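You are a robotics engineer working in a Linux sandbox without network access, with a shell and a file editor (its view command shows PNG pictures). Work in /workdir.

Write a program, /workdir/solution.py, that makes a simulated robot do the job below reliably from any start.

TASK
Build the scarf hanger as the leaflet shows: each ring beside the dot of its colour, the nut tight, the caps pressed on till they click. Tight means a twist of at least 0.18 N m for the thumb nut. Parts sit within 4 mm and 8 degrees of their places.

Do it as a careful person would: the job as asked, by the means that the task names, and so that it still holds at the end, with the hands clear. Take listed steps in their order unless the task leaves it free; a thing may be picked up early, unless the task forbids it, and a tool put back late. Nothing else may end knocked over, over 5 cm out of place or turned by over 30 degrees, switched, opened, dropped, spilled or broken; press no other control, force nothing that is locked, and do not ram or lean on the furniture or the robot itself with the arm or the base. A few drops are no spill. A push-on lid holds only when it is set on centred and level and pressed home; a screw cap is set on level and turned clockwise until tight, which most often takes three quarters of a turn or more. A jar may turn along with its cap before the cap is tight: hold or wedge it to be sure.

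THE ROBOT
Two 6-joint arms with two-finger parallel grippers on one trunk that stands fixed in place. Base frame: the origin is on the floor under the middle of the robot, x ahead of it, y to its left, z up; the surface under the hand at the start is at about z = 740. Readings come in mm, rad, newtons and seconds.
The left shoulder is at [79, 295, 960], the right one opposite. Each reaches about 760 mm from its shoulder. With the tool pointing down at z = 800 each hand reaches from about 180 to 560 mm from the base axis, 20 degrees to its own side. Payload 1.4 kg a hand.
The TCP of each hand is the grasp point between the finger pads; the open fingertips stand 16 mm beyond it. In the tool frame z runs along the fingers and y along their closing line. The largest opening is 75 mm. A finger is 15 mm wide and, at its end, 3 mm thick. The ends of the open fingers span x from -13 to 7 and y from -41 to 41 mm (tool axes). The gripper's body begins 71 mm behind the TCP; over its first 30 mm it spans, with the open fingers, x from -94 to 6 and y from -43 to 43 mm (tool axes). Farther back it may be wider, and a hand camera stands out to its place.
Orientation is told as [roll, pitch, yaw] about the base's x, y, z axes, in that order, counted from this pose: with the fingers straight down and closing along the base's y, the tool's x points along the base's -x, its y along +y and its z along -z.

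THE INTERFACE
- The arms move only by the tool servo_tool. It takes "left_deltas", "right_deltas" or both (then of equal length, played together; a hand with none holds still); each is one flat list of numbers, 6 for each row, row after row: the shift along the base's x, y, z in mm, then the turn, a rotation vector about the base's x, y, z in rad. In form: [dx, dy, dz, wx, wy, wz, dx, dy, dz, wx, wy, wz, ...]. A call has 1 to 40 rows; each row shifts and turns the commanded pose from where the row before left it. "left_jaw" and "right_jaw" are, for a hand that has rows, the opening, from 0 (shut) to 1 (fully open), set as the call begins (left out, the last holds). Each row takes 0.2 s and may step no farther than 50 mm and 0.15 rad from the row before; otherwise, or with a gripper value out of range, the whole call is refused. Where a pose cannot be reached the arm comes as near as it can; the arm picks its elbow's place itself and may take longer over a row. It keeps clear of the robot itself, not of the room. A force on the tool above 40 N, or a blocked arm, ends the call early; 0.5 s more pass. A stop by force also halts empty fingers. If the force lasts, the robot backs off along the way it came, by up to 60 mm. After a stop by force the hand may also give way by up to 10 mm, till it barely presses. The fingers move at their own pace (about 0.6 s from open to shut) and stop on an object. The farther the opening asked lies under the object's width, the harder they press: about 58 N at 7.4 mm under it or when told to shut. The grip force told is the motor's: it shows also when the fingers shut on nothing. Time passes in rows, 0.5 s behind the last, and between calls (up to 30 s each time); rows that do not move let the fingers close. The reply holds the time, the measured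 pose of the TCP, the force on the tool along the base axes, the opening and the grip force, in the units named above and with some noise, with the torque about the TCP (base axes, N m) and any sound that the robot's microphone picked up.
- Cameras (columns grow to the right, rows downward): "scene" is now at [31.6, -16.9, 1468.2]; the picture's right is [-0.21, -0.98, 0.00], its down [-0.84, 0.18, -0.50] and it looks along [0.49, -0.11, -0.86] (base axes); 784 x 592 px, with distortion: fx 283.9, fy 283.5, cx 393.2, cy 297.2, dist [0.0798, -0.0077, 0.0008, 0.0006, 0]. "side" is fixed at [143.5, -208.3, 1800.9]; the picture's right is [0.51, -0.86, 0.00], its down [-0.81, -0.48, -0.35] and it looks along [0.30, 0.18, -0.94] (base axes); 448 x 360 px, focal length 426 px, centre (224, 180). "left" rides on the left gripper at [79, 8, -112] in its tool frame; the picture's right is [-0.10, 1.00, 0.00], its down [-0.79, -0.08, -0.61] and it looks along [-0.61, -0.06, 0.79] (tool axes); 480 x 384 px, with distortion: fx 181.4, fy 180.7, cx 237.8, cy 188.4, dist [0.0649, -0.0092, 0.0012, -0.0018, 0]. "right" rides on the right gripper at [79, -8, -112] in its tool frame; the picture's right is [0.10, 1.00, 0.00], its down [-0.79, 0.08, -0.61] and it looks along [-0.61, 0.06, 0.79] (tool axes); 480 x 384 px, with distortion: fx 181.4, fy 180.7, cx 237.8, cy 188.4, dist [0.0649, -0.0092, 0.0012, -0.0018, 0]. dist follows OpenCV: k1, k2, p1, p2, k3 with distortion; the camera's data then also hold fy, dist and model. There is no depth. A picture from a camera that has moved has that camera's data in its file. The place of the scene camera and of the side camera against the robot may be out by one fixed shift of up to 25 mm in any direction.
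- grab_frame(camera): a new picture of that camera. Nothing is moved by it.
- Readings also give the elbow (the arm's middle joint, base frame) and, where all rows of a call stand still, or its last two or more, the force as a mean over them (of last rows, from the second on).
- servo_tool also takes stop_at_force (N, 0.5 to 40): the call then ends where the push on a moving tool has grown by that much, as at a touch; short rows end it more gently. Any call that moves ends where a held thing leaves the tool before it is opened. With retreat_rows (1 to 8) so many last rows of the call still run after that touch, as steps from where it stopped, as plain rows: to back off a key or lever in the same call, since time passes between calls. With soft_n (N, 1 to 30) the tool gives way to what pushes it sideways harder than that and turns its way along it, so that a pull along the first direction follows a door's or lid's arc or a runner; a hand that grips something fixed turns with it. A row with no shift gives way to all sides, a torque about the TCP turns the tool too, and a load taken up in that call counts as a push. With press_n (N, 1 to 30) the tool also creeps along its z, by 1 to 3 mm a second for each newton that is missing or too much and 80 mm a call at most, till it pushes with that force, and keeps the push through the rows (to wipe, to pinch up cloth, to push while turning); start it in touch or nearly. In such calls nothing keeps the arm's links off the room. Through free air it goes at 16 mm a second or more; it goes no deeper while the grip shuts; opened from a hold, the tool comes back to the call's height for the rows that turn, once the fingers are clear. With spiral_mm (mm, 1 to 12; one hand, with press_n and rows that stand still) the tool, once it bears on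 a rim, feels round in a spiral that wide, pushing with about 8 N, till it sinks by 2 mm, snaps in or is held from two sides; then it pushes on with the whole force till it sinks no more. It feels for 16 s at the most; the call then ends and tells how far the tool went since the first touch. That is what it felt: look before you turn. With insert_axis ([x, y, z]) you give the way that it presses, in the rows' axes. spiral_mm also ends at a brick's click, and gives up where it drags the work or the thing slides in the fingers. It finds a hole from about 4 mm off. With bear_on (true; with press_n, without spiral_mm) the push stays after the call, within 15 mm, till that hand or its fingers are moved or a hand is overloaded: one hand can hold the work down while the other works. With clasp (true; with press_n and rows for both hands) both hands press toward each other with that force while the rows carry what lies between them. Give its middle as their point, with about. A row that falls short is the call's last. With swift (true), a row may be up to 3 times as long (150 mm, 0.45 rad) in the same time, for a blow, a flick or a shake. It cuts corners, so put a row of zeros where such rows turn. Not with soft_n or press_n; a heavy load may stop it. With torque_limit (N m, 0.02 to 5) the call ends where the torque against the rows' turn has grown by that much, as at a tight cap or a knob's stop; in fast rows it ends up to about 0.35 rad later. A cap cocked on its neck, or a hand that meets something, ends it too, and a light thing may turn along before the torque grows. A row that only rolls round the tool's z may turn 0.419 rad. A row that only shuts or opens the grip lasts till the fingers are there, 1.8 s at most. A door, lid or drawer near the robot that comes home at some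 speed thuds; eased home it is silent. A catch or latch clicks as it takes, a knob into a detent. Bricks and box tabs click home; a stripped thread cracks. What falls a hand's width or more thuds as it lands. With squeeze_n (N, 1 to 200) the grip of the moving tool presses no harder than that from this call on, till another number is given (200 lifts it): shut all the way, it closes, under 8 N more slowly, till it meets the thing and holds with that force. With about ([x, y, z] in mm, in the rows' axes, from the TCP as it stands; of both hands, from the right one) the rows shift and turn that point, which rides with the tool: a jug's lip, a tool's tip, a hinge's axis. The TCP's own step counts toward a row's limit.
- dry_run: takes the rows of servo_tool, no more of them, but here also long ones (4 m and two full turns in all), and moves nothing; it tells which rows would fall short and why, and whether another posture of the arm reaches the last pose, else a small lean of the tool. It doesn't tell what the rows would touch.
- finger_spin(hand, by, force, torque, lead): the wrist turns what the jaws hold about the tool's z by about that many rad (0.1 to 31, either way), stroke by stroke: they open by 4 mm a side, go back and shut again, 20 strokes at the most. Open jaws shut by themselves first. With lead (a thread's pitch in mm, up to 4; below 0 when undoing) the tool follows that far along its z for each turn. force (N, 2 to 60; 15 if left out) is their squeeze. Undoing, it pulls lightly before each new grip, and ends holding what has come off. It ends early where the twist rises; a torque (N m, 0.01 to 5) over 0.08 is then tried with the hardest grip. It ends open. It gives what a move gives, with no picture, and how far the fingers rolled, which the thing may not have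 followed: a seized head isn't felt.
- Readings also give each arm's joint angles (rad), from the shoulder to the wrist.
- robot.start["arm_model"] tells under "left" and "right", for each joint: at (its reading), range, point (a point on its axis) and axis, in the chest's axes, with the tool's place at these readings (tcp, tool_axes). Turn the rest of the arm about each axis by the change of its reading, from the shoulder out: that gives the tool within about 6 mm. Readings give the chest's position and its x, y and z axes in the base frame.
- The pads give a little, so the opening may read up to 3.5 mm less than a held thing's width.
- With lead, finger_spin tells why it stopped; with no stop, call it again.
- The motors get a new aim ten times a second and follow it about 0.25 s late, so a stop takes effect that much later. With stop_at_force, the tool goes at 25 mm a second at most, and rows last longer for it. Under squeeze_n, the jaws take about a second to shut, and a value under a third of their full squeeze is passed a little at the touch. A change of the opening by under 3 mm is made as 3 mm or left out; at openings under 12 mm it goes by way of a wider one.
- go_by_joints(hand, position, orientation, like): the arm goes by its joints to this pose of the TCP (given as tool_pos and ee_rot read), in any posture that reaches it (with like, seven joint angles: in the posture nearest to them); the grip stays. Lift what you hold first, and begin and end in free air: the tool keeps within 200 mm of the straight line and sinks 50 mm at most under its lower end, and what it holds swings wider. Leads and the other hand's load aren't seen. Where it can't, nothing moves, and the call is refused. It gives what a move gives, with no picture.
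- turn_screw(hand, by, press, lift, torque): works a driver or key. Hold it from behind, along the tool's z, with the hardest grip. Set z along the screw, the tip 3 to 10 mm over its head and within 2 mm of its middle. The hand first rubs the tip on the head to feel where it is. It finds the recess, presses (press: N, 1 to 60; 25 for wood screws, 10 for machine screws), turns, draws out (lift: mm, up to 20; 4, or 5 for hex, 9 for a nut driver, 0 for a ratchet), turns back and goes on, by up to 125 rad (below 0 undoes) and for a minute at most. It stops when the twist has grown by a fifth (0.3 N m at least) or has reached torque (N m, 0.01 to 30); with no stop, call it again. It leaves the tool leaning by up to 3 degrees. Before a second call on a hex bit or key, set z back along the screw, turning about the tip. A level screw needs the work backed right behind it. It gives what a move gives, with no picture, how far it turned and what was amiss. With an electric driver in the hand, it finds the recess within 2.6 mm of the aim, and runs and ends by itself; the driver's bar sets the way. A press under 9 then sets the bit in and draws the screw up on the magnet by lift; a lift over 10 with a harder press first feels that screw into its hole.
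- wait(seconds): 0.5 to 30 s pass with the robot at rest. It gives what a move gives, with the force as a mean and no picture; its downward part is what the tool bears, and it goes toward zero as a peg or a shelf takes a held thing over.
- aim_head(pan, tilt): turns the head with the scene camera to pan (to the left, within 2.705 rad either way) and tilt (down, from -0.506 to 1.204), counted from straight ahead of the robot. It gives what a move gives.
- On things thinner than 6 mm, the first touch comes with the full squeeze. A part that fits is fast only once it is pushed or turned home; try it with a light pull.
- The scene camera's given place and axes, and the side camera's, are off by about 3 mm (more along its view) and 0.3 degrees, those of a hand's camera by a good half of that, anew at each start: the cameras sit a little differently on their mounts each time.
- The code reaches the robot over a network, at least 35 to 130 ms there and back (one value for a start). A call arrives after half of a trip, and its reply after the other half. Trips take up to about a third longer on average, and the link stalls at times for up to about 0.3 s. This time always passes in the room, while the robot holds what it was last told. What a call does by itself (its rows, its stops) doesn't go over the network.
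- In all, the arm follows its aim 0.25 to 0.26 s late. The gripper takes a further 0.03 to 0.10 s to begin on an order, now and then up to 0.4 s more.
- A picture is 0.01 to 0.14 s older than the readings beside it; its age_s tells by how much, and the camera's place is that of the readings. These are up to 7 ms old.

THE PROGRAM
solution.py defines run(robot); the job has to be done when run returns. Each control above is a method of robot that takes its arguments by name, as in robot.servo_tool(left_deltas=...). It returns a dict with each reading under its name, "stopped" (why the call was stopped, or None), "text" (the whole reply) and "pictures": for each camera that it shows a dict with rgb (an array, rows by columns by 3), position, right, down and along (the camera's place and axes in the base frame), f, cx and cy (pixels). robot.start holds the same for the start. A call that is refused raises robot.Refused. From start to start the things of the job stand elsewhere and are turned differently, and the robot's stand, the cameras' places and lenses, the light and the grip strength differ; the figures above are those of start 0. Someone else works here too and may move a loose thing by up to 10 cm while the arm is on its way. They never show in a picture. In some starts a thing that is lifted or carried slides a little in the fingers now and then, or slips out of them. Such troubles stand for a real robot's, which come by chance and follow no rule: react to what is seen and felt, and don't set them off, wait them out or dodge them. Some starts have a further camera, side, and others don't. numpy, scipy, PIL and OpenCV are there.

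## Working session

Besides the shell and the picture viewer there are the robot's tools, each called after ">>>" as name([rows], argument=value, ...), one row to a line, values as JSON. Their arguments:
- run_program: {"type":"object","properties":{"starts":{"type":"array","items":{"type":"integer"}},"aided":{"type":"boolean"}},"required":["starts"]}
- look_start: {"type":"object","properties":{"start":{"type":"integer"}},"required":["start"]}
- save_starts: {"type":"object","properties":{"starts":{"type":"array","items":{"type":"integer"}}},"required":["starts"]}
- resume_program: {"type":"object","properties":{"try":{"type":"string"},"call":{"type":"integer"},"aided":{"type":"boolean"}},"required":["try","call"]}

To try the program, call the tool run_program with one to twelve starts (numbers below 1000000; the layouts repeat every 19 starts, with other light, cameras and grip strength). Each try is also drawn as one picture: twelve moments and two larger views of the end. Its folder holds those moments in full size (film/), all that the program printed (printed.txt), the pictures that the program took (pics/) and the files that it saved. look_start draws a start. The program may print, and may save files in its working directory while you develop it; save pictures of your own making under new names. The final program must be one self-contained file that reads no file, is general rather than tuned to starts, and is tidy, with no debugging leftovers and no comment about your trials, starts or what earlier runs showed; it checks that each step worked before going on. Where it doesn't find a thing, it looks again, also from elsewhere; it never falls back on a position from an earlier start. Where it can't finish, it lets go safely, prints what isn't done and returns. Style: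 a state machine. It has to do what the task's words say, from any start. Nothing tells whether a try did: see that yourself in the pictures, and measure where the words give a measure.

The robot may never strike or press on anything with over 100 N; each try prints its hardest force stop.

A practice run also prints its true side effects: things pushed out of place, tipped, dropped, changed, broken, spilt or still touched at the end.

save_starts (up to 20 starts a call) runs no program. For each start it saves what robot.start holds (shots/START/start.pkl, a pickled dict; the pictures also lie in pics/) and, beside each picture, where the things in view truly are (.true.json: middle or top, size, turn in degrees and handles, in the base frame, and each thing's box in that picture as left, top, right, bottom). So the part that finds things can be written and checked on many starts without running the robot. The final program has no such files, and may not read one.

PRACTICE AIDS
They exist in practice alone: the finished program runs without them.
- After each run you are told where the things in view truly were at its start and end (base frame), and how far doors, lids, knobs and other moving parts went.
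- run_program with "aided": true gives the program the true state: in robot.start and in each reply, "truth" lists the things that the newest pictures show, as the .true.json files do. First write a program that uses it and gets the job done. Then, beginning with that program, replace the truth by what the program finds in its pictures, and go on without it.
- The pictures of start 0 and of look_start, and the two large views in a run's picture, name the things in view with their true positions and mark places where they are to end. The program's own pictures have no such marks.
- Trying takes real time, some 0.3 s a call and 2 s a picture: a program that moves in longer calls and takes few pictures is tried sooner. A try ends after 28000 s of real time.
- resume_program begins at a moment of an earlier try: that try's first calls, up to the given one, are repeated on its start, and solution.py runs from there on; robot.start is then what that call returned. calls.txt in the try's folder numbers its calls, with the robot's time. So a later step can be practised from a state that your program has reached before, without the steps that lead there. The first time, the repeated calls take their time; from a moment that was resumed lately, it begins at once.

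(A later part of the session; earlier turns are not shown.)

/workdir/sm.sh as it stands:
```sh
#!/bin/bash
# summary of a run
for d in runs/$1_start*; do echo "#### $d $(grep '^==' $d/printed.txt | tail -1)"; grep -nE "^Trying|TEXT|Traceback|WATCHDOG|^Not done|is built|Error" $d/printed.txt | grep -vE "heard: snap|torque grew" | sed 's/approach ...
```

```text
truly, at the start (base frame, mm): hanger bar middle [495.0, -172.0, 755.0], turned 116.0 degrees; hanger ring middle [672.0, -556.0, 746.0], turned -78.0 degrees; hanger ring middle [644.0, -458.0, 746.0], turned -5.0 degrees; hanger ring middle [423.0, -436.0, 746.0], turned 160.0 degrees; hanger ring middle [416.0, -542.0, 746.0], turned 111.0 degrees; hanger ring middle [547.0, -454.0, 746.0], turned -86.0 degrees; hanger hook middle [565.0, 233.0, 746.0], turned 37.0 degrees; clamp disc middle [690.0, 244.0, 744.0], turned 6.0 degrees; thumb nut middle [546.0, 125.0, 746.0], turned 20.0 degrees; ring cap middle [406.0, 131.0, 747.0], turned -138.0 degrees; ring cap middle [467.0, 124.0, 747.0], turned 127.0 degrees; ring cap middle [468.0, 231.0, 747.0], turned -57.0 degrees; ring cap middle [444.0, 182.0, 747.0], turned 25.0 degrees; ring cap middle [409.0, 277.0, 747.0], turned -42.0 degrees; red tape gun middle [274.0, 434.0, 769.0], turned 10.0 degrees; brown carton right wall middle [240.0, 660.0, 744.0], turned to 2.0 degrees (shut 90.0, open 0.0)
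truly, at the end (base frame, mm): hanger bar middle [467.0, -205.0, 756.0], turned 84.0 degrees; hanger ring middle [506.0, -366.0, 746.0], turned 84.0 degrees; hanger ring middle [515.0, -289.0, 746.0], turned 84.0 degrees; hanger ring middle [523.0, -211.0, 746.0], turned 84.0 degrees; hanger ring middle [532.0, -134.0, 746.0], turned 84.0 degrees; hanger ring middle [540.0, -56.0, 746.0], turned 84.0 degrees; hanger hook middle [408.0, -198.0, 746.0], turned 84.0 degrees; clamp disc middle [450.0, -203.0, 756.0], turned 15.0 degrees; thumb nut middle [450.0, -204.0, 766.0], turned -19.0 degrees; ring cap middle [492.0, -208.0, 758.0], turned -139.0 degrees; ring cap middle [509.0, -53.0, 758.0], turned 126.0 degrees; ring cap middle [501.0, -131.0, 758.0], turned -58.0 degrees; ring cap middle [484.0, -286.0, 758.0], turned 28.0 degrees; ring cap middle [476.0, -363.0, 758.0], turned -40.0 degrees; red tape gun middle [274.0, 434.0, 769.0], turned 10.0 degrees; brown carton right wall middle [240.0, 660.0, 744.0], turned to 2.0 degrees (shut 90.0, open 0.0)
truly, parts that move: brown carton right wall turns from 90 (shut) to 0 (open) degrees: 2 at the start, 2 to 2 on the way, 2 at the end
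 0.25  0.18 -0.02] [0.02 1.37 0.01]
sight [-0.3   0.15  1.66] [-1.32 -0.7  -0.01]
RUBBED 6.44 [-0.3   0.15] -0.19
DEPTH 6.44 [-0.3   0.15] -0.19
  press 12.94 2.07 1.20
  press 12.41 3.55 5.70
  press 12.10 4.81 10.40
  press 11.76 6.21 15.10
  press 11.33 7.64 19.70
  TEXT 926 heard: snap
  press 9.84 8.11 23.20
== 929 SURVEY 1810s real 1265
survey n84/0.87 p[ 475.43 -198.36  738.28] r[-0.06 -0.3  84.23] sw-0.02 []
== 932 PLAN 1820s real 1270
== 932 FINISH 1820s real 1270
The hanger is built.
-----------------------------------------------------------------------------------------------------------------------------------------------------------------------------------------------------------------------------------------------------------------------------------------------------------------------------------------------------------------------------------------------------------------------------------------------------------------------------------------------------------------------------------------------------------------------------------------------------------------------------------------------------------------------------------------------------------------------------------------------------------------------------------------------------------------------------------------------------------------------------------------------------------------------------------------------------------------------------------------------------------------------------------------------------------------------------------------------------------------------------------------------------------------------------------------------------------------------------------------------------------------------------------------------------------------------------------------------------------------------------------------------------------------------------------------------------------------------------------------------------------------------------------------------------------------------------------------------------------------------------------------------------------------------------------------------------------------------------------------------------------------------------------------------------------------------------------------------------------------------------------------------------------------------------------------------------------------------------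---------------------------------------------------------------------------------------------------

start 171: the program ran to its end; ended at 1611 s after 866 calls; force stops 0; side effects: none; picture: runs/039_start171/film.png
truly, at the start (base frame, mm): hanger bar middle [427.0, -64.0, 755.0], turned -92.0 degrees; hanger ring middle [535.0, -438.0, 746.0], turned -108.0 degrees; hanger ring middle [620.0, -326.0, 746.0], turned -138.0 degrees; hanger ring middle [355.0, -356.0, 746.0], turned 175.0 degrees; hanger ring middle [386.0, -475.0, 746.0], turned -160.0 degrees; hanger ring middle [503.0, -322.0, 746.0], turned -73.0 degrees; hanger hook middle [526.0, 339.0, 746.0], turned -13.0 degrees; clamp disc middle [627.0, 311.0, 744.0], turned 93.0 degrees; thumb nut middle [647.0, 221.0, 746.0], turned -97.0 degrees; ring cap middle [432.0, 214.0, 747.0], turned -59.0 degrees; ring cap middle [372.0, 210.0, 747.0], turned 65.0 degrees; ring cap middle [358.0, 253.0, 747.0], turned -59.0 degrees; ring cap middle [406.0, 255.0, 747.0], turned 57.0 degrees; ring cap middle [371.0, 328.0, 747.0], turned -154.0 degrees; lip balm middle [290.0, -675.0, 772.0], turned -90.0 degrees; rolled undercap middle [210.0, -675.0, 775.0], turned -90.0 degrees
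truly, at the end (base frame, mm): hanger bar middle [406.0, -94.0, 756.0], turned -91.0 degrees; hanger ring middle [350.0, 63.0, 746.0], turned -90.0 degrees; hanger ring middle [349.0, -15.0, 746.0], turned -91.0 degrees; hanger ring middle [348.0, -93.0, 746.0], turned -91.0 degrees; hanger ring middle [347.0, -171.0, 746.0], turned -91.0 degrees; hanger ring middle [347.0, -249.0, 746.0], turned -91.0 degrees; hanger hook middle [466.0, -95.0, 746.0], turned -90.0 degrees; clamp disc middle [423.0, -95.0, 756.0], turned 62.0 degrees; thumb nut middle [423.0, -94.0, 766.0], turned -142.0 degrees; ring cap middle [382.0, 62.0, 758.0], turned -53.0 degrees; ring cap middle [380.0, -94.0, 758.0], turned 71.0 degrees; ring cap middle [379.0, -172.0, 758.0], turned -100.0 degrees; ring cap middle [378.0, -250.0, 758.0], turned 3.0 degrees; ring cap middle [381.0, -16.0, 758.0], turned -147.0 degrees; red tape gun middle [224.0, 534.0, 769.0], turned 10.0 degrees; rolled undercap middle [210.0, -675.0, 775.0], turned -90.0 degrees
truly, parts that move: brown carton right wall turns from 90 (shut) to 0 (open) degrees: 2 at the start, 2 to 2 on the way, 2 at the end
[  -0.01   -0.16 -162.17] sw-0.06 [-0.11 -0.05 -0.  ] 15.40
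slid [ 0.12 -0.1  -0.01] [0.   0.54 0.  ]
sight [-0.23 -0.33  2.27] [-0.1  -0.07 -0.  ]
SUNK 0 5.83 [-0.23 -0.33] 0.81 [0. 0.]
DEPTH 5.83 [-0.23 -0.33] 0.81
  press 13.32 3.73 4.70
  press 12.85 7.99 9.20
  TEXT 861 heard: snap
  press 11.46 11.13 12.80
== 864 SURVEY 1603s real 1126
survey n134/0.95 p[403.28 -79.27 739.19] r[  0.15   0.13 -90.55] sw-0.07 []
== 866 PLAN 1611s real 1130
== 866 FINISH 1611s real 1130
The hanger is built.
-----------------------------------------------------------------------------------------------------------------------------------------------------------------------------------------------------------------------------------------------------------------------------------------------------------------------------------------------------------------------------------------------------------------------------------------------------------------------------------------------------------------------------------------------------------------------------------------------------------------------------------------------------------------------------------------------------------------------------------------------------------------------------------------------------------------------------------------------------------------------------------------------------------------------------------------------------------------------------------------------------------------------------------------------------------------------------------------------------------------------------------------------------------------------------------------------------------------------------------------------------------------------------------------------------------------------------------------------------------------------------------------------------------------------------------------------------------------------------------------------------------------------------------------------------------------------------------------------------------------------------------------------------------------------------------------------------------------------------------------------------------------------------------------------------------------------------------------------------------------------------------------------------------------------------------------------------------------------------------------------------------------------------------------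---------------------------------------

start 172: the program ran to its end; ended at 1800 s after 960 calls; force stops 0; side effects: none; picture: runs/039_start172/film.png
truly, at the start (base frame, mm): hanger bar middle [433.0, 63.0, 755.0], turned -92.0 degrees; hanger ring middle [450.0, -353.0, 746.0], turned 53.0 degrees; hanger ring middle [554.0, -280.0, 746.0], turned 15.0 degrees; hanger ring middle [296.0, -163.0, 746.0], turned 124.0 degrees; hanger ring middle [341.0, -327.0, 746.0], turned -93.0 degrees; hanger ring middle [407.0, -196.0, 746.0], turned -89.0 degrees; hanger hook middle [403.0, 412.0, 746.0], turned 76.0 degrees; clamp disc middle [517.0, 316.0, 744.0], turned 90.0 degrees; thumb nut middle [469.0, 318.0, 746.0], turned 89.0 degrees; ring cap middle [341.0, 257.0, 747.0], turned 46.0 degrees; ring cap middle [333.0, 330.0, 747.0], turned 10.0 degrees; ring cap middle [306.0, 220.0, 747.0], turned 82.0 degrees; ring cap middle [405.0, 301.0, 747.0], turned -99.0 degrees; ring cap middle [289.0, 462.0, 747.0], turned 139.0 degrees; lip balm middle [240.0, -575.0, 772.0], turned -90.0 degrees; rolled undercap middle [160.0, -575.0, 775.0], turned -90.0 degrees
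truly, at the end (base frame, mm): hanger bar middle [392.0, -6.0, 756.0], turned -99.0 degrees; hanger ring middle [359.0, 157.0, 746.0], turned -99.0 degrees; hanger ring middle [348.0, 80.0, 746.0], turned -99.0 degrees; hanger ring middle [336.0, 3.0, 746.0], turned -99.0 degrees; hanger ring middle [324.0, -74.0, 746.0], turned -100.0 degrees; hanger ring middle [312.0, -151.0, 746.0], turned -99.0 degrees; hanger hook middle [451.0, -14.0, 746.0], turned -97.0 degrees; clamp disc middle [409.0, -8.0, 756.0], turned 53.0 degrees; thumb nut middle [409.0, -8.0, 766.0], turned 56.0 degrees; ring cap middle [355.0, -79.0, 758.0], turned 45.0 degrees; ring cap middle [367.0, -2.0, 758.0], turned 8.0 degrees; ring cap middle [378.0, 75.0, 758.0], turned 78.0 degrees; ring cap middle [343.0, -156.0, 758.0], turned 175.0 degrees; ring cap middle [390.0, 152.0, 758.0], turned 135.0 degrees; rolled undercap middle [160.0, -575.0, 775.0], turned -90.0 degrees; lip balm middle [240.0, -575.0, 772.0], turned -90.0 degrees
07] [-0.01  0.85  0.03]
sight [-1.71  2.15  3.9 ] [0.34 0.67 0.  ]
SUNK 1 4.20 [-1.71  2.15] 0.62 [-0.56  1.45]
DEPTH 4.20 [-1.71  2.15] 0.62
  press 16.56 4.40 8.80
  press 16.34 6.20 13.60
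  press 15.93 7.10 18.20
  press 15.60 8.34 22.90
  press 15.27 9.31 27.60
  TEXT 954 heard: snap
  press 14.00 9.11 31.30
== 957 SURVEY 1789s real 1248
survey n116/0.97 p[403.72   1.19 738.33] r[  0.1   -0.21 -98.96] sw-0.08 []
== 960 PLAN 1800s real 1253
== 960 FINISH 1800s real 1253
The hanger is built.
--------------------------------------------------------------------------------------------------------------------------------------------------------------------------------------------------------------------------------------------------------------------------------------------------------------------------------------------------------------------------------------------------------------------------------------------------------------------------------------------------------------------------------------------------------------------------------------------------------------------------------------------------------------------------------------------------------------------------------------------------------------------------------------------------------------------------------------------------------------------------------------------------------------------------------------------------------------------------------------------------------------------------------------------------------------------------------------------------------------------------------------------------------------------------------------------------------------------------------------------------------------------------------------------------------------------------------------------------------------------------------------------------------------------------------------------------------------------------------------------------------------------------------------------------------------------------------------------------------------------------------------------------------------------------------------------------------------------------------------------------------------------------------------------------------------------------------------------------------------------------------------------------------------------------------------------------------------------------------------------------------------------------------------------------------------------------------

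start 174: the program ran to its end; ended at 1827 s after 998 calls; force stops 0; side effects: none; picture: runs/039_start174/film.png
truly, at the start (base frame, mm): hanger bar middle [497.0, -48.0, 755.0], turned 113.0 degrees; hanger ring middle [586.0, -443.0, 746.0], turned -151.0 degrees; hanger ring middle [671.0, -344.0, 746.0], turned -98.0 degrees; hanger ring middle [443.0, -344.0, 746.0], turned 2.0 degrees; hanger ring middle [460.0, -488.0, 746.0], turned -123.0 degrees; hanger ring middle [564.0, -302.0, 746.0], turned -89.0 degrees; hanger hook middle [494.0, 357.0, 746.0], turned 6.0 degrees; clamp disc middle [636.0, 277.0, 744.0], turned 119.0 degrees; thumb nut middle [582.0, 247.0, 746.0], turned 92.0 degrees; ring cap middle [405.0, 237.0, 747.0], turned -98.0 degrees; ring cap middle [442.0, 178.0, 747.0], turned 104.0 degrees; ring cap middle [461.0, 252.0, 747.0], turned -88.0 degrees; ring cap middle [388.0, 299.0, 747.0], turned 87.0 degrees; ring cap middle [384.0, 364.0, 747.0], turned 91.0 degrees; red tape gun middle [274.0, 534.0, 769.0], turned 10.0 degrees; rolled undercap middle [260.0, -675.0, 775.0], turned -90.0 degrees
truly, at the end (base frame, mm): hanger bar middle [432.0, -85.0, 756.0], turned 87.0 degrees; hanger ring middle [482.0, -243.0, 746.0], turned 88.0 degrees; hanger ring middle [486.0, -164.0, 746.0], turned 89.0 degrees; hanger ring middle [489.0, -86.0, 746.0], turned 89.0 degrees; hanger ring middle [493.0, -9.0, 746.0], turned 88.0 degrees; hanger ring middle [497.0, 69.0, 746.0], turned 88.0 degrees; hanger hook middle [373.0, -82.0, 746.0], turned 87.0 degrees; clamp disc middle [415.0, -84.0, 756.0], turned 146.0 degrees; thumb nut middle [415.0, -84.0, 766.0], turned 72.0 degrees; ring cap middle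 [454.0, -164.0, 758.0], turned -94.0 degrees; ring cap middle [458.0, -86.0, 758.0], turned 97.0 degrees; ring cap middle [466.0, 70.0, 758.0], turned -83.0 degrees; ring cap middle [450.0, -242.0, 758.0], turned 92.0 degrees; ring cap middle [462.0, -8.0, 758.0], turned 94.0 degrees; red tape gun middle [274.0, 534.0, 769.0], turned 10.0 degrees; perfume roller middle [180.0, -675.0, 774.0], turned -90.0 degrees
truly, parts that move: brown carton right wall turns from 90 (shut) to 0 (open) degrees: 2 at the start, 2 to 2 on the way, 2 at the end
03 -0.01] [-0.01  0.83 -0.  ]
sight [-0.1  -0.21  2.77] [ 0.56 -0.44  0.  ]
SUNK 0 5.33 [-0.1  -0.21] 0.40 [0. 0.]
DEPTH 5.33 [-0.1  -0.21] 0.40
  press 14.38 2.81 6.00
  press 13.98 4.34 10.60
  press 13.58 5.35 15.20
  press 13.21 6.65 19.80
  press 12.60 8.53 24.20
  TEXT 992 heard: snap
  press 11.57 9.75 28.10
== 995 SURVEY 1818s real 1234
survey n112/0.88 p[436.54 -89.41 737.38] r[-0.09 -0.15 87.52] sw-0.05 []
== 998 PLAN 1827s real 1239
== 998 FINISH 1827s real 1239
The hanger is built.
-------------------------------------------------------------------------------------------------------------------------------------------------------------------------------------------------------------------------------------------------------------------------------------------------------------------------------------------------------------------------------------------------------------------------------------------------------------------------------------------------------------------------------------------------------------------------------------------------------------------------------------------------------------------------------------------------------------------------------------------------------------------------------------------------------------------------------------------------------------------------------------------------------------------------------------------------------------------------------------------------------------------------------------------------------------------------------------------------------------------------------------------------------------------------------------------------------------------------------------------------------------------------------------------------------------------------------------------------------------------------------------------------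-------------------------------------------------------------------------------------------------------------------------------------------------------------------------------------------------------------------------------------------------------------------------------------------------------------------------------------------------------------------------------------------------------------------------------------------------------------------------------------------------------------------------------------------------------------------------------------------------------------------------------------------------------------------------------

start 177: the program ran to its end; ended at 1936 s after 1084 calls; force stops 0; side effects: none; picture: runs/039_start177/film.png
truly, at the start (base frame, mm): hanger bar middle [542.0, -105.0, 755.0], turned -90.0 degrees; hanger ring middle [621.0, -582.0, 746.0], turned -96.0 degrees; hanger ring middle [718.0, -442.0, 746.0], turned 103.0 degrees; hanger ring middle [478.0, -392.0, 746.0], turned -78.0 degrees; hanger ring middle [572.0, -480.0, 746.0], turned 179.0 degrees; hanger ring middle [594.0, -365.0, 746.0], turned -107.0 degrees; hanger hook middle [604.0, 340.0, 746.0], turned 143.0 degrees; clamp disc middle [446.0, 234.0, 744.0], turned 39.0 degrees; thumb nut middle [611.0, 174.0, 746.0], turned 134.0 degrees; ring cap middle [461.0, 70.0, 747.0], turned 106.0 degrees; ring cap middle [622.0, 77.0, 747.0], turned 49.0 degrees; ring cap middle [437.0, 132.0, 747.0], turned -70.0 degrees; ring cap middle [534.0, 234.0, 747.0], turned 33.0 degrees; ring cap middle [505.0, 325.0, 747.0], turned -58.0 degrees; red tape gun middle [324.0, 484.0, 769.0], turned 10.0 degrees; brown carton right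 wall middle [290.0, 710.0, 744.0], turned to 2.0 degrees (shut 90.0, open 0.0)
truly, at the end (base frame, mm): hanger bar middle [512.0, -169.0, 756.0], turned -90.0 degrees; hanger ring middle [454.0, -12.0, 746.0], turned -91.0 degrees; hanger ring middle [454.0, -91.0, 746.0], turned -89.0 degrees; hanger ring middle [455.0, -169.0, 746.0], turned -90.0 degrees; hanger ring middle [455.0, -247.0, 746.0], turned -89.0 degrees; hanger ring middle [456.0, -325.0, 746.0], turned -89.0 degrees; hanger hook middle [572.0, -168.0, 746.0], turned -90.0 degrees; clamp disc middle [530.0, -169.0, 756.0], turned 19.0 degrees; thumb nut middle [530.0, -168.0, 766.0], turned 84.0 degrees; ring cap middle [487.0, -247.0, 758.0], turned 101.0 degrees; ring cap middle [487.0, -325.0, 758.0], turned 45.0 degrees; ring cap middle [486.0, -13.0, 758.0], turned -77.0 degrees; ring cap middle [487.0, -169.0, 758.0], turned 40.0 degrees; ring cap middle [486.0, -91.0, 758.0], turned -63.0 degrees; red tape gun middle [324.0, 484.0, 769.0], turned 10.0 degrees; perfume roller middle [230.0, -725.0, 774.0], turned -90.0 degrees
truly, parts that move: brown carton right wall turns from 90 (shut) to 0 (open) degrees: 2 at the start, 2 to 2 on the way, 2 at the end; brown carton right bottom flap turns from 90 (shut) to 0 (open) degrees: -0 at the start, -0 to -0 on the way, -0 at the end
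  1.84 -0.02]
sight [-1.    0.37  4.79] [ 1.73  0.51 -0.01]
SUNK 1 3.31 [-1.    0.37] 0.37 [-0.82  0.29]
DEPTH 3.31 [-1.    0.37] 0.37
  press 15.85 1.99 4.80
  press 15.55 3.53 9.50
  press 15.05 5.64 14.00
  press 15.05 7.46 19.00
  press 14.55 9.39 23.50
  TEXT 1079 heard: snap
  press 13.56 10.53 27.50
== 1082 SURVEY 1929s real 1376
survey n135/0.95 p[ 507.51 -159.55  738.98] r[  0.11  -0.06 -89.82] sw-0.00 []
== 1084 PLAN 1936s real 1379
== 1084 FINISH 1936s real 1379
The hanger is built.
-----------------------------------------------------------------------------------------------------------------------------------------------------------------------------------------------------------------------------------------------------------------------------------------------------------------------------------------------------------------------------------------------------------------------------------------------------------------------------------------------------------------------------------------------------------------------------------------------------------------------------------------------------------------------------------------------------------------------------------------------------------------------------------------------------------------------------------------------------------------------------------------------------------------------------------------------------------------------------------------------------------------------------------------------------------------------------------------------------------------------------------------------------------------------------------------------------------------------------------------------------------------------------------------------------------------------------------------------------------------------------------------------------------------------------------------------------------------------------------------------------------------------------------------------------------------------------------------------------------------------------------------------------------------------------------------------------------------------------------------------------------------------------------------------------------------------------------------------------------------------------------------------------------------------------------------------------------------------------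---------------------------------------------------------------------------------------------------
```

```bash
cd /workdir; ls; ./sm.sh 039 6 160 | cut -c1-200 | head -120
```

```text
bak
build.py
col2.py
colours.py
dev.py
devtail.py
ds.py
dump.py
ed.py
exp1.py
exp_base.py
exp_cal.py
final.py
fing.py
fit2.py
fit3.py
fit4.py
fitbar.py
kin.py
mont.py
montage.py
o001_bar.jpg
o002_bar.jpg
o003_bar.jpg
o004_bar.jpg
o005_bar.jpg
o006_bar.jpg
o007_bar.jpg
o008_bar.jpg
o009_bar.jpg
o010_bar.jpg
o011_bar.jpg
off.py
p1.py
p_ed.py
pics
rp.py
runs
shots
shp0.py
shp1.py
shp2.py
sim.sh
sm.sh
solution.py
src
start0
t1.py
t10.py
t11.py
t12.py
t13.py
t14.py
t15.py
t16.py
t17.py
t18.py
t19.py
t2.py
t20.py
t21.py
t22.py
t23.py
t24.py
t25.py
t26.py
t3.py
t30.py
t31.py
t32.py
t33.py
t34.py
t35.py
t36.py
t37.py
t38.py
t39.py
t4.py
t40.py
t41.py
t42.py
t43.py
t44.py
t45.py
t46.py
t47.py
t48.py
t49.py
t5.py
t50.py
t51.py
t52.py
t53.py
t54.py
t55.py
t56.py
t57.py
t58.py
t59.py
t6.py
t60.py
t61.py
t62.py
t63.py
t64.py
t65.py
t66.py
t67.py
t68.py
t7.py
t70.py
t71.py
t72.py
t7h.py
t8.py
t9.py
t_back.py
t_back2.py
t_cal.py
t_cal2.py
t_fric.py
t_layouts.py
t_search.py
t_sim.py
t_site.py
t_survey.py
tmp
x1.py
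x2.py
x3.py
x4.py
x5.py
x6.py
x7.py
xa.py
xb.py
xc.py
xd.py
#### runs/039_start154 == 786 FINISH 1443s real 1048
626:The hanger is built.
#### runs/039_start156 == 872 FINISH 1720s real 1229
347:Trying to put the part on its pin: the blue ring has slid in the fingers.
394:  TEXT 547 stopped in row 22 (right hand): the held thing left the tool; the commanded pose is now the measured one
396:Trying to put the part on its pin: the right arm was stopped: stopped in row 22 (right hand): the held thing left the tool; the commanded pose is now the me
420:Trying to take a part: the fingers did not close on the purple ring.
711:The hanger is built.
#### runs/039_start157 == 841 FINISH 1612s real 1104
644:The hanger is built.
#### runs/039_start159 == 736 FINISH 1348s real 986
599:The hanger is built.
#### runs/039_start160 == 833 FINISH 1532s real 1113
650:The hanger is built.
#### runs/039_start161 == 940 FINISH 1834s real 1259
109:Trying to see that the part sits in its seat: the hook does not sit in its seat.
118:Trying to take a part: a finger has landed on something beside the hook.
737:The hanger is built.
#### runs/039_start162 == 744 FINISH 1926s real 1437
147:Trying to put the part on its pin: the thumb nut has slid in the fingers.
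160:  TEXT 213 stopped in row 10 (left hand): the held thing left the tool; the commanded pose is now the measured one
162:Trying to put the part on its pin: the left arm was stopped: stopped in row 10 (left hand): the held thing left the tool; the commanded pose is now the meas
326:Trying to turn the nut tight: the nut does not come down tight.
376:Trying to turn the nut tight: the nut does not come down tight.
430:Not done: thumb nut, pink ring, orange ring, green ring, blue ring, purple ring, cap, cap, cap, cap, cap.
#### runs/039_start170 == 932 FINISH 1820s real 1270
696:The hanger is built.
#### runs/039_start171 == 866 FINISH 1611s real 1130
653:The hanger is built.
#### runs/039_start172 == 960 FINISH 1800s real 1253
275:Trying to put the part on its pin: as it lies in the fingers, the orange ring does not reach its pin.
292:Trying to put the part on its pin: as it lies in the fingers, the orange ring does not reach its pin.
422:Trying to put the part on its pin: as it lies in the fingers, the purple ring does not reach its pin.
439:Trying to put the part on its pin: as it lies in the fingers, the purple ring does not reach its pin.
647:Trying to put the part on its pin: the cap has slid in the fingers.
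663:Trying to put the part on its pin: the cap has slid in the fingers.
#### runs/039_start174 == 998 FINISH 1827s real 1239
95:Trying to see that the part sits in its seat: the hook does not sit in its seat.
711:The hanger is built.
#### runs/039_start177 == 1084 FINISH 1936s real 1379
767:The hanger is built.
```

```bash
cd /workdir; wc runs/039_start162/printed.txt; grep -n -i "nut" runs/039_start162/printed.txt | cut -c1-220 | head -80
```

```text
  431  4414 27794 runs/039_start162/printed.txt
137:HOP thumb nut left [ 0.    0.    1.78 28.  ] 0.00 [540.16 230.4 ] [329.39 -30.83] True 2.11
139:pick thumb nut n76/0.73 p[540.01 230.55 739.24] r[-0.06  0.05 -0.  ] sw-0.09 [-0.16  0.15 -0.76]
147:Trying to put the part on its pin: the thumb nut has slid in the fingers.
153:HOP thumb nut left [ 0.    0.    1.78 28.  ] 0.00 [539.13 234.03] [329.35 -30.98] True 2.04
155:pick thumb nut n82/0.79 p[539.   234.16 739.48] r[ 0.04 -0.03 -0.  ] sw-0.10 [-0.13  0.13 -0.52]
167:HOP thumb nut left [ 0.    0.    1.78 28.  ] 0.00 [536.8  280.91] [329.38 -30.83] True 1.26
169:pick thumb nut n61/0.59 p[538.77 283.01 735.2 ] r[0.07 0.04 0.  ] sw-0.11 [ 1.96  2.1  -4.8 ]
277:SEATED thumb nut n73/0.70 p[331.28 -28.02 756.77] r[  0.64  -0.69 -88.8 ] sw-0.08 [-0.15 -0.1  -2.94  0.01 -0.01  0.  ]
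326:Trying to turn the nut tight: the nut does not come down tight.
376:Trying to turn the nut tight: the nut does not come down tight.
426:Trying to turn the nut tight: the nut does not come down tight.
430:Not done: thumb nut, pink ring, orange ring, green ring, blue ring, purple ring, cap, cap, cap, cap, cap.
```

```bash
cd /workdir; sed -n 130,431p runs/039_start162/printed.txt | cut -c1-200 | awk 'NR<75 || NR>130' | head -190; ls runs/039_start162 | head -80
```

```text
DEPTH 10.01 [-0.42  0.35] 0.24
DOWN [ 0.59 -0.11  0.2   0.02  0.    0.  ] 2.63
== 164 INSPECT 311s real 248
SEATED clamp disc n47/0.73 p[329.06 -31.01 751.52] r[ -0.78   0.33 -89.18] sw-0.09 [ 0.23 -0.14  0.24 -0.01  0.    0.  ]
== 165 SURVEY 311s real 249
survey n200/0.74 p[311.79 -31.1  740.  ] r[  0.16   0.06 -89.13] sw-0.12 ['th', 'pi', 'or', 'gr', 'bl', 'pu', 'ca', 'ca', 'ca', 'ca', 'ca']
== 168 PLAN 321s real 255
HOP thumb nut left [ 0.    0.    1.78 28.  ] 0.00 [540.16 230.4 ] [329.39 -30.83] True 2.11
== 168 PICK 321s real 255
pick thumb nut n76/0.73 p[540.01 230.55 739.24] r[-0.06  0.05 -0.  ] sw-0.09 [-0.16  0.15 -0.76]
low [-0.97 -1.01] 2.59 -2.38
shut 1.02 25.30
grip n47/0.77 p[ 115.39 -574.73  737.77] r[   0.06    0.01 -101.89] sw-0.10 [0.24 0.01 0.14] 25.30
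== 184 MOUNT 347s real 268
grip n38/0.62 p[ 245.24 -225.84  781.57] r[   0.77   -0.04 -101.89] sw-0.38 [-1.83  0.1   0.  ] 25.00
slid [ 1.83  0.1  -0.01] [ 0.01 -0.43 -0.  ]
EXC 
Trying to put the part on its pin: the thumb nut has slid in the fingers.
== 187 RECOVER 357s real 278
== 188 LAY 359s real 278
== 196 SURVEY 378s real 290
survey n187/0.69 p[311.89 -31.26 739.63] r[  0.11   0.08 -89.14] sw-0.10 ['th', 'pi', 'or', 'gr', 'bl', 'pu', 'ca', 'ca', 'ca', 'ca', 'ca']
== 198 PLAN 386s real 295
HOP thumb nut left [ 0.    0.    1.78 28.  ] 0.00 [539.13 234.03] [329.35 -30.98] True 2.04
== 198 PICK 386s real 295
pick thumb nut n82/0.79 p[539.   234.16 739.48] r[ 0.04 -0.03 -0.  ] sw-0.10 [-0.13  0.13 -0.52]
low [-2.75 -0.12] 1.88 -2.30
shut 1.87 25.10
grip n52/0.85 p[ 119.51 -573.97  737.83] r[   0.04    0.01 -101.88] sw-0.11 [0.49 0.   0.12] 25.10
== 212 MOUNT 409s real 307
  TEXT 213 stopped in row 10 (left hand): the held thing left the tool; the commanded pose is now the measured one
EXC 
Trying to put the part on its pin: the left arm was stopped: stopped in row 10 (left hand): the held thing left the tool; the commanded pose is now the measured one.
== 213 RECOVER 412s real 309
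== 213 SURVEY 412s real 309
survey n184/0.68 p[311.66 -31.08 740.34] r[  0.13   0.07 -89.14] sw-0.12 ['th', 'pi', 'or', 'gr', 'bl', 'pu', 'ca', 'ca', 'ca', 'ca', 'ca']
== 215 PLAN 419s real 313
HOP thumb nut left [ 0.    0.    1.78 28.  ] 0.00 [536.8  280.91] [329.38 -30.83] True 1.26
== 215 PICK 419s real 313
pick thumb nut n61/0.59 p[538.77 283.01 735.2 ] r[0.07 0.04 0.  ] sw-0.11 [ 1.96  2.1  -4.8 ]
low [-1.71 -0.73] 1.78 -2.38
shut -0.07 25.00
grip n17/0.27 p[ 164.78 -583.68  737.57] r[   0.     -0.01 -101.89] sw-0.43 [-0.06  0.23 -0.06] 25.00
== 229 MOUNT 442s real 324
grip n26/0.42 p[ 245.26 -221.49  782.03] r[   0.03   -0.53 -101.89] sw-0.52 [-0.13  0.06 -0.02] 25.00
slid [0.07 0.03 0.01] [0.   0.13 0.  ]
sight [ 0.49  1.74 22.34] [-0.38 -0.35  0.  ]
grip n29/0.47 p[ 243.18 -221.69  778.55] r[  -0.26   -0.41 -101.89] sw-0.49 [-0.07  0.   -0.01] 25.00
slid [0.1  0.03 0.01] [0.   0.26 0.  ]
sight [-1.32  1.05 18.99] [-0.4  -0.04 -0.  ]
grip n34/0.55 p[ 243.78 -221.45  773.91] r[  -0.3    -0.13 -101.88] sw-0.50 [-0.    0.07 -0.02] 25.00
slid [0.11 0.06 0.02] [0.   0.31 0.  ]
sight [-1.49  1.15 14.53] [-0.22  0.17 -0.  ]
grip n31/0.50 p[ 244.45 -223.91  772.46] r[  -0.41   -0.22 -101.89] sw-0.50 [-0.01  0.03 -0.01] 25.00
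slid [0.11 0.08 0.03] [0.   0.39 0.  ]
sight [ 0.27 -0.61 13.2 ] [-0.31  0.21 -0.  ]
grip n35/0.56 p[ 244.5  -223.53  771.76] r[  -0.53   -0.24 -101.88] sw-0.46 [-0.03 -0.05 -0.02] 25.00
slid [0.12 0.05 0.04] [0.  0.5 0. ]
sight [-0.09 -0.3  12.63] [-0.38  0.29 -0.  ]
grip n35/0.56 p[ 244.85 -224.83  770.76] r[  -0.43   -0.51 -101.89] sw-0.45 [ 0.01 -0.01 -0.02] 25.00
slid [0.12 0.05 0.04] [0.   0.54 0.  ]
sight [ 0.78 -1.12 11.48] [-0.62  0.14 -0.  ]
SUNK 0 -0.88 [ 0.78 -1.12] 3.28 [0. 0.]
grip n27/0.44 p[ 246.43 -223.71  770.89] r[  -0.84   -0.87 -101.88] sw-0.48 [-0.05  0.01 -0.01] 25.00
slid [0.14 0.05 0.05] [0.   0.61 0.  ]
sight [ 1.43 -2.79 11.52] [-1.1   0.34 -0.01]
RUBBED -0.92 [ 1.43 -2.79] 2.93
DEPTH -0.92 [ 1.43 -2.79] 2.93
lifted 0.23
grip n33/0.53 p[ 244.88 -221.01  775.57] r[  -1.06    0.   -101.88] sw-0.47 [ 0.01 -0.02 -0.01] 25.00
slid [0.14 0.04 0.06] [0.   0.58 0.  ]
sight [-0.97 -0.33 15.96] [-0.46  0.99 -0.  ]
grip n31/0.50 p[ 245.26 -220.73  774.26] r[  -0.97   -0.09 -101.88] sw-0.49 [ 0.02  0.02 -0.01] 25.00
slid [0.13 0.05 0.06] [0.01 0.62 0.  ]
sight [-0.19 -1.07 17.26] [-0.71  0.55 -0.  ]
grip n34/0.55 p[ 245.01 -222.36  774.17] r[  -0.84   -0.43 -101.87] sw-0.42 [-0.02 -0.03 -0.01] 25.00
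slid [0.02 0.01 0.17] [ 0.04  0.65 -0.01]
sight [-0.8  -0.48 14.96] [-0.73  0.56 -0.  ]
grip n36/0.57 p[ 244.77 -222.16  773.48] r[  -0.76   -0.61 -101.87] sw-0.44 [ 0.02  0.09 -0.01] 25.00
slid [0.01 0.06 0.18] [ 0.05  0.64 -0.01]
sight [-0.81 -0.37 14.17] [-0.86  0.44 -0.  ]
grip n27/0.43 p[ 245.19 -221.86  770.29] r[  -0.78   -0.6  -101.87] sw-0.42 [-0.01 -0.08 -0.01] 25.00
slid [0.02 0.01 0.19] [ 0.05  0.65 -0.01]
sight [-1.2  -0.04 11.34] [-0.87  0.44 -0.  ]
SUNK 3 -0.74 [-1.2  -0.04] 3.98 [-0.63  0.35]
grip n30/0.48 p[ 246.72 -221.6   759.91] r[  -1.21   -0.61 -101.88] sw-0.24 [-0.06 -0.36 -0.02] 25.00
slid [ 0.05 -0.17  0.2 ] [ 0.04  0.73 -0.01]
sight [-1.74 -1.49  0.48] [-1.02  0.78 -0.01]
RUBBED 10.12 [-1.74 -1.49] -0.17
DEPTH 10.12 [-1.74 -1.49] -0.17
== 303 INSPECT 507s real 407
SEATED thumb nut n73/0.70 p[331.28 -28.02 756.77] r[  0.64  -0.69 -88.8 ] sw-0.08 [-0.15 -0.1  -2.94  0.01 -0.01  0.  ]
== 304 SURVEY 507s real 407
survey n189/0.70 p[313.04 -29.91 740.32] r[  0.44   0.1  -88.94] sw-0.19 ['pi', 'or', 'gr', 'bl', 'pu', 'ca', 'ca', 'ca', 'ca', 'ca']
== 306 PLAN 516s real 413
== 306 TIGHTEN 516s real 413
low [-0.03 -0.79] 1.95 1.58
take [-0.69 -1.47 -2.51] [-0.45  0.99  1.14] 27.10
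stroke [329.7  -27.2   23.74  -1.1   -0.  ] -0.01 0.00 [289.24 154.3    3.2   -1.55   0.71]
take [-0.91  0.75  1.62] [-0.09  0.98 -0.6 ] 27.40
stroke [330.03 -27.38  25.65  -1.09  -0.  ] 0.03 0.00 [288.93 154.29   3.3   -1.55   0.71]
take [-0.89  1.11  1.6 ] [-0.95  0.16 -0.31] 26.90
stroke [330.05 -27.7   25.51  -1.1   -0.01] -0.03 0.00 [288.73 154.29   3.3   -1.55   0.71]
take [-1.48  2.02  1.41] [-0.02 -0.29 -1.05] 25.40
stroke [329.69 -27.46  25.92  -1.1   -0.01] -0.02 0.00 [288.72 154.3    3.27  -1.55   0.71]
take [-0.03  1.83  1.83] [-0.62  0.8  -0.86] 26.20
stroke [329.34 -27.28  26.16  -1.09  -0.  ] 0.10 0.00 [288.73 154.4    3.37  -1.55   0.71]
take [0.47 1.83 0.85] [-0.77 -0.76 -1.91] 25.90
stroke [330.61 -27.38  26.73  -1.09  -0.01] -0.01 0.00 [288.63 154.39   3.39  -1.55   0.71]
take [-0.05  1.66  1.77] [-0.59  0.01 -1.41] 26.30
stroke [330.17 -27.88  26.28  -1.1   -0.  ] 0.05 0.00 [288.74 154.49   3.49  -1.55   0.71]
take [-0.63  1.51  2.37] [ 0.01  0.45 -1.01] 26.50
stroke [330.14 -28.53  25.98  -1.09  -0.  ] 0.01 0.00 [288.74 154.49   3.49  -1.55   0.71]
take [0.41 1.67 2.89] [-1.02  1.05 -0.41] 27.00
stroke [329.85 -27.79  25.17  -1.1   -0.  ] -0.01 0.00 [288.72 154.51   3.45  -1.55   0.71]
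take [-0.17  1.46  1.8 ] [ 0.71  0.61 -0.18] 27.40
stroke [330.36 -28.7   25.28  -1.1    0.  ] 0.00 0.00 [288.73 154.61   3.45  -1.55   0.71]
take [-0.38  0.55  1.57] [-0.11  0.71 -1.12] 27.10
stroke [329.77 -27.17  26.08  -1.1   -0.  ] -0.03 0.00 [288.83 154.61   3.55  -1.55   0.71]
take [0.39 1.16 1.47] [-1.28  0.34 -0.22] 26.40
stroke [329.17 -27.9   25.19  -1.1   -0.  ] -0.01 0.00 [288.83 154.61   3.55  -1.55   0.71]
take [-0.42  0.9   2.31] [ 0.93  0.77 -0.82] 26.40
stroke [329.85 -29.13  25.    -1.1   -0.  ] 0.01 0.00 [288.83 154.71   3.55  -1.55   0.71]
take [-0.96  1.18  2.21] [ 0.28  0.25 -0.58] 27.00
stroke [330.08 -28.83  25.31  -1.09  -0.  ] 0.01 0.00 [288.83 154.71   3.55  -1.55   0.71]
take [-0.32  0.75  1.03] [-0.48 -0.19 -0.17] 27.40
stroke [329.48 -27.91  25.3   -1.1   -0.  ] 0.01 0.00 [288.83 154.71   3.55  -1.55   0.71]
take [-1.69  0.88  2.95] [-0.27  0.42 -2.35] 27.00
stroke [330.12 -28.3   27.15  -1.09  -0.  ] 0.02 0.00 [288.93 154.72   3.54  -1.55   0.7 ]
take [-0.16  1.82  1.75] [0.33 0.6  0.77] 26.20
stroke [329.94 -28.82  24.08  -1.1   -0.  ] 0.01 0.00 [288.94 154.82   3.54  -1.55   0.7 ]
take [-0.47  0.46  1.26] [-0.1  -0.18 -0.51] 26.40
stroke [329.56 -28.31  25.89  -1.09  -0.  ] 0.02 0.00 [288.94 154.82   3.54  -1.55   0.7 ]
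take [-0.98  0.52  1.98] [-0.32  0.89 -1.21] 26.90
stroke [329.98 -27.76  26.61  -1.09  -0.01] 0.05 0.00 [288.94 154.82   3.54  -1.55   0.7 ]
take [-0.81  1.08  2.14] [ 0.16 -0.07 -0.65] 27.40
stroke [329.93 -27.92  25.56  -1.09  -0.  ] 0.05 0.00 [288.94 154.82   3.54  -1.55   0.7 ]
take [0.37 1.27 0.53] [-0.06  0.43  0.15] 27.10
stroke [329.75 -27.69  24.67  -1.1   -0.  ] 0.02 0.00 [288.94 154.82   3.54  -1.55   0.7 ]
EXC 
Trying to turn the nut tight: the nut does not come down tight.
== 449 RECOVER 968s real 743
== 449 SURVEY 968s real 743
survey n191/0.70 p[312.7  -29.87 740.03] r[  0.15   0.   -89.36] sw-0.12 ['pi', 'or', 'gr', 'bl', 'pu', 'ca', 'ca', 'ca', 'ca', 'ca']
== 452 PLAN 984s real 751
== 452 TIGHTEN 984s real 751
low [-3.13 -1.79] 2.07 1.73
take [ 0.74 -2.38 -3.47] [-0.49  0.82  0.87] 26.50
stroke [329.66 -28.48  24.48  -1.1   -0.  ] 0.04 0.00 [288.74 153.49   4.21  -1.56   0.7 ]
take [0.94 1.25 2.16] [ 0.63  0.42 -0.82] 25.40
stroke [329.5  -28.71  25.96  -1.1   -0.  ] 0.02 0.00 [288.64 153.49   4.3   -1.56   0.7 ]
take [0.47 1.37 2.38] [ 0.06  0.25 -1.08] 26.50
stroke [329.47 -29.01  25.8   -1.1   -0.  ] 0.03 0.00 [288.53 153.38   4.4   -1.56   0.7 ]
take [-0.51  1.01  1.79] [-0.44 -0.16 -0.26] 27.00
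stroke [330.   -28.34  25.36  -1.09  -0.  ] 0.02 0.00 [288.53 153.28   4.4   -1.56   0.7 ]
take [-1.7   0.33  1.65] [-0.04  0.07 -0.56] 27.40
stroke [330.17 -28.42  24.43  -1.1   -0.  ] 0.05 0.00 [288.63 153.29   4.5   -1.56   0.7 ]
take [-1.27  1.55  1.35] [-0.9   1.12 -0.64] 27.10
stroke [329.96 -28.38  25.77  -1.1   -0.  ] -0.01 0.00 [288.73 153.3    4.61  -1.56   0.7 ]
take [0.34 1.92 1.69] [-0.61  0.68 -1.58] 26.20
stroke [329.5  -28.17  26.94  -1.09  -0.01] 0.01 0.00 [288.83 153.3    4.71  -1.56   0.7 ]
take [-0.81  1.49  1.87] [ 0.71  1.16 -0.54] 26.50
stroke [330.04 -29.73  25.9   -1.1   -0.  ] 0.00 0.00 [288.83 153.29   4.7   -1.56   0.7 ]
take [-0.48  0.98  2.2 ] [-0.33  0.24 -1.2 ] 27.10
stroke [330.04 -29.02  25.48  -1.1   -0.  ] 0.02 0.00 [288.83 153.29   4.7   -1.56   0.7 ]
take [-0.2  -0.33  0.56] [-0.14  0.13 -0.06] 27.40
stroke [329.73 -29.14  24.29  -1.1   -0.  ] 0.02 0.00 [288.83 153.29   4.81  -1.56   0.7 ]
take [-0.25  1.29  1.5 ] [0.71 0.15 0.09] 27.10
stroke [329.86 -28.7   24.88  -1.1   -0.  ] -0.01 0.00 [288.93 153.3    4.81  -1.56   0.7 ]
take [-0.7   0.97  1.91] [-0.86  0.94 -1.  ] 26.20
stroke [329.54 -28.68  26.61  -1.1   -0.01] 0.02 0.00 [288.93 153.3    4.81  -1.56   0.7 ]
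take [-0.32  1.74  2.14] [ 0.13  0.42 -1.07] 26.50
stroke [329.05 -28.15  26.07  -1.1   -0.01] 0.01 0.00 [288.93 153.3    4.81  -1.56   0.7 ]
take [-0.92  0.76  2.21] [ 0.12  0.78 -0.33] 27.10
stroke [329.37 -27.43  25.37  -1.1   -0.01] 0.04 0.00 [288.93 153.3    4.81  -1.56   0.7 ]
take [-1.08  1.54  1.92] [-1.1   1.12 -0.54] 27.40
stroke [330.03 -28.36  25.25  -1.1   -0.01] 0.01 0.00 [288.93 153.3    4.91  -1.56   0.7 ]
take [-0.45  1.69  1.8 ] [-0.6   1.47 -0.68] 27.10
stroke [329.27 -28.06  24.95  -1.1   -0.  ] 0.02 0.00 [288.93 153.3    4.91  -1.56   0.7 ]
take [-1.61  1.72  2.08] [-0.01 -0.04 -2.23] 26.20
stroke [330.28 -27.91  26.73  -1.09  -0.  ] 0.02 0.00 [289.03 153.3    4.91  -1.56   0.7 ]
take [-1.18  1.97  2.63] [-0.92  1.15 -0.45] 26.40
stroke [329.41 -27.84  25.43  -1.1   -0.01] -0.01 0.00 [289.03 153.3    4.91  -1.56   0.7 ]
take [-1.    2.1   1.82] [-0.03  0.33 -0.07] 27.10
stroke [330.08 -28.63  24.71  -1.1   -0.  ] 0.01 0.00 [289.03 153.3    4.91  -1.56   0.7 ]
take [-0.8   1.25  2.01] [-0.58  0.22 -1.49] 27.10
stroke [330.07 -27.69  26.21  -1.09  -0.01] 0.04 0.00 [289.03 153.3    4.91  -1.56   0.7 ]
take [-0.57  1.27  1.64] [ 0.08  1.15 -0.68] 27.10
stroke [329.86 -28.39  25.18  -1.1   -0.  ] -0.02 0.00 [289.03 153.3    4.91  -1.56   0.7 ]
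EXC 
calls.pkl
calls.txt
film
film.png
o001_bar.jpg
o002_survey.jpg
o003_bar.jpg
o004_bar.jpg
o005_bar.jpg
o006_bar.jpg
o007_bar.jpg
o008_bar.jpg
o009_bar.jpg
o010_bar.jpg
o011_bar.jpg
o012_bar.jpg
o013_bar.jpg
o014_bar.jpg
o015_bar.jpg
o016_bar.jpg
o017_bar.jpg
o018_bar.jpg
o019_bar.jpg
o020_bar.jpg
o021_bar.jpg
o022_bar.jpg
o023_survey.jpg
o024_pick.jpg
o025_grip.jpg
o026_bar.jpg
o027_survey.jpg
o028_pick.jpg
o029_grip.jpg
o030_grip.jpg
o031_bar.jpg
o032_grip.jpg
o033_bar.jpg
o034_grip.jpg
o035_bar.jpg
o036_grip.jpg
o037_bar.jpg
o038_grip.jpg
o039_bar.jpg
o040_grip.jpg
o041_bar.jpg
o042_grip.jpg
o043_bar.jpg
o044_grip.jpg
o045_bar.jpg
o046_bar.jpg
o047_bar.jpg
o048_grip.jpg
o049_bar.jpg
o050_grip.jpg
o051_bar.jpg
o052_grip.jpg
o053_bar.jpg
o054_grip.jpg
o055_bar.jpg
o056_grip.jpg
o057_bar.jpg
o058_grip.jpg
o059_bar.jpg
o060_bar.jpg
o061_SEATED.jpg
o062_bar.jpg
o063_survey.jpg
o064_pick.jpg
o065_grip.jpg
o066_grip.jpg
o067_bar.jpg
o068_grip.jpg
o069_bar.jpg
o070_grip.jpg
o071_bar.jpg
o072_grip.jpg
o073_bar.jpg
o074_grip.jpg
o075_bar.jpg
o076_grip.jpg
```

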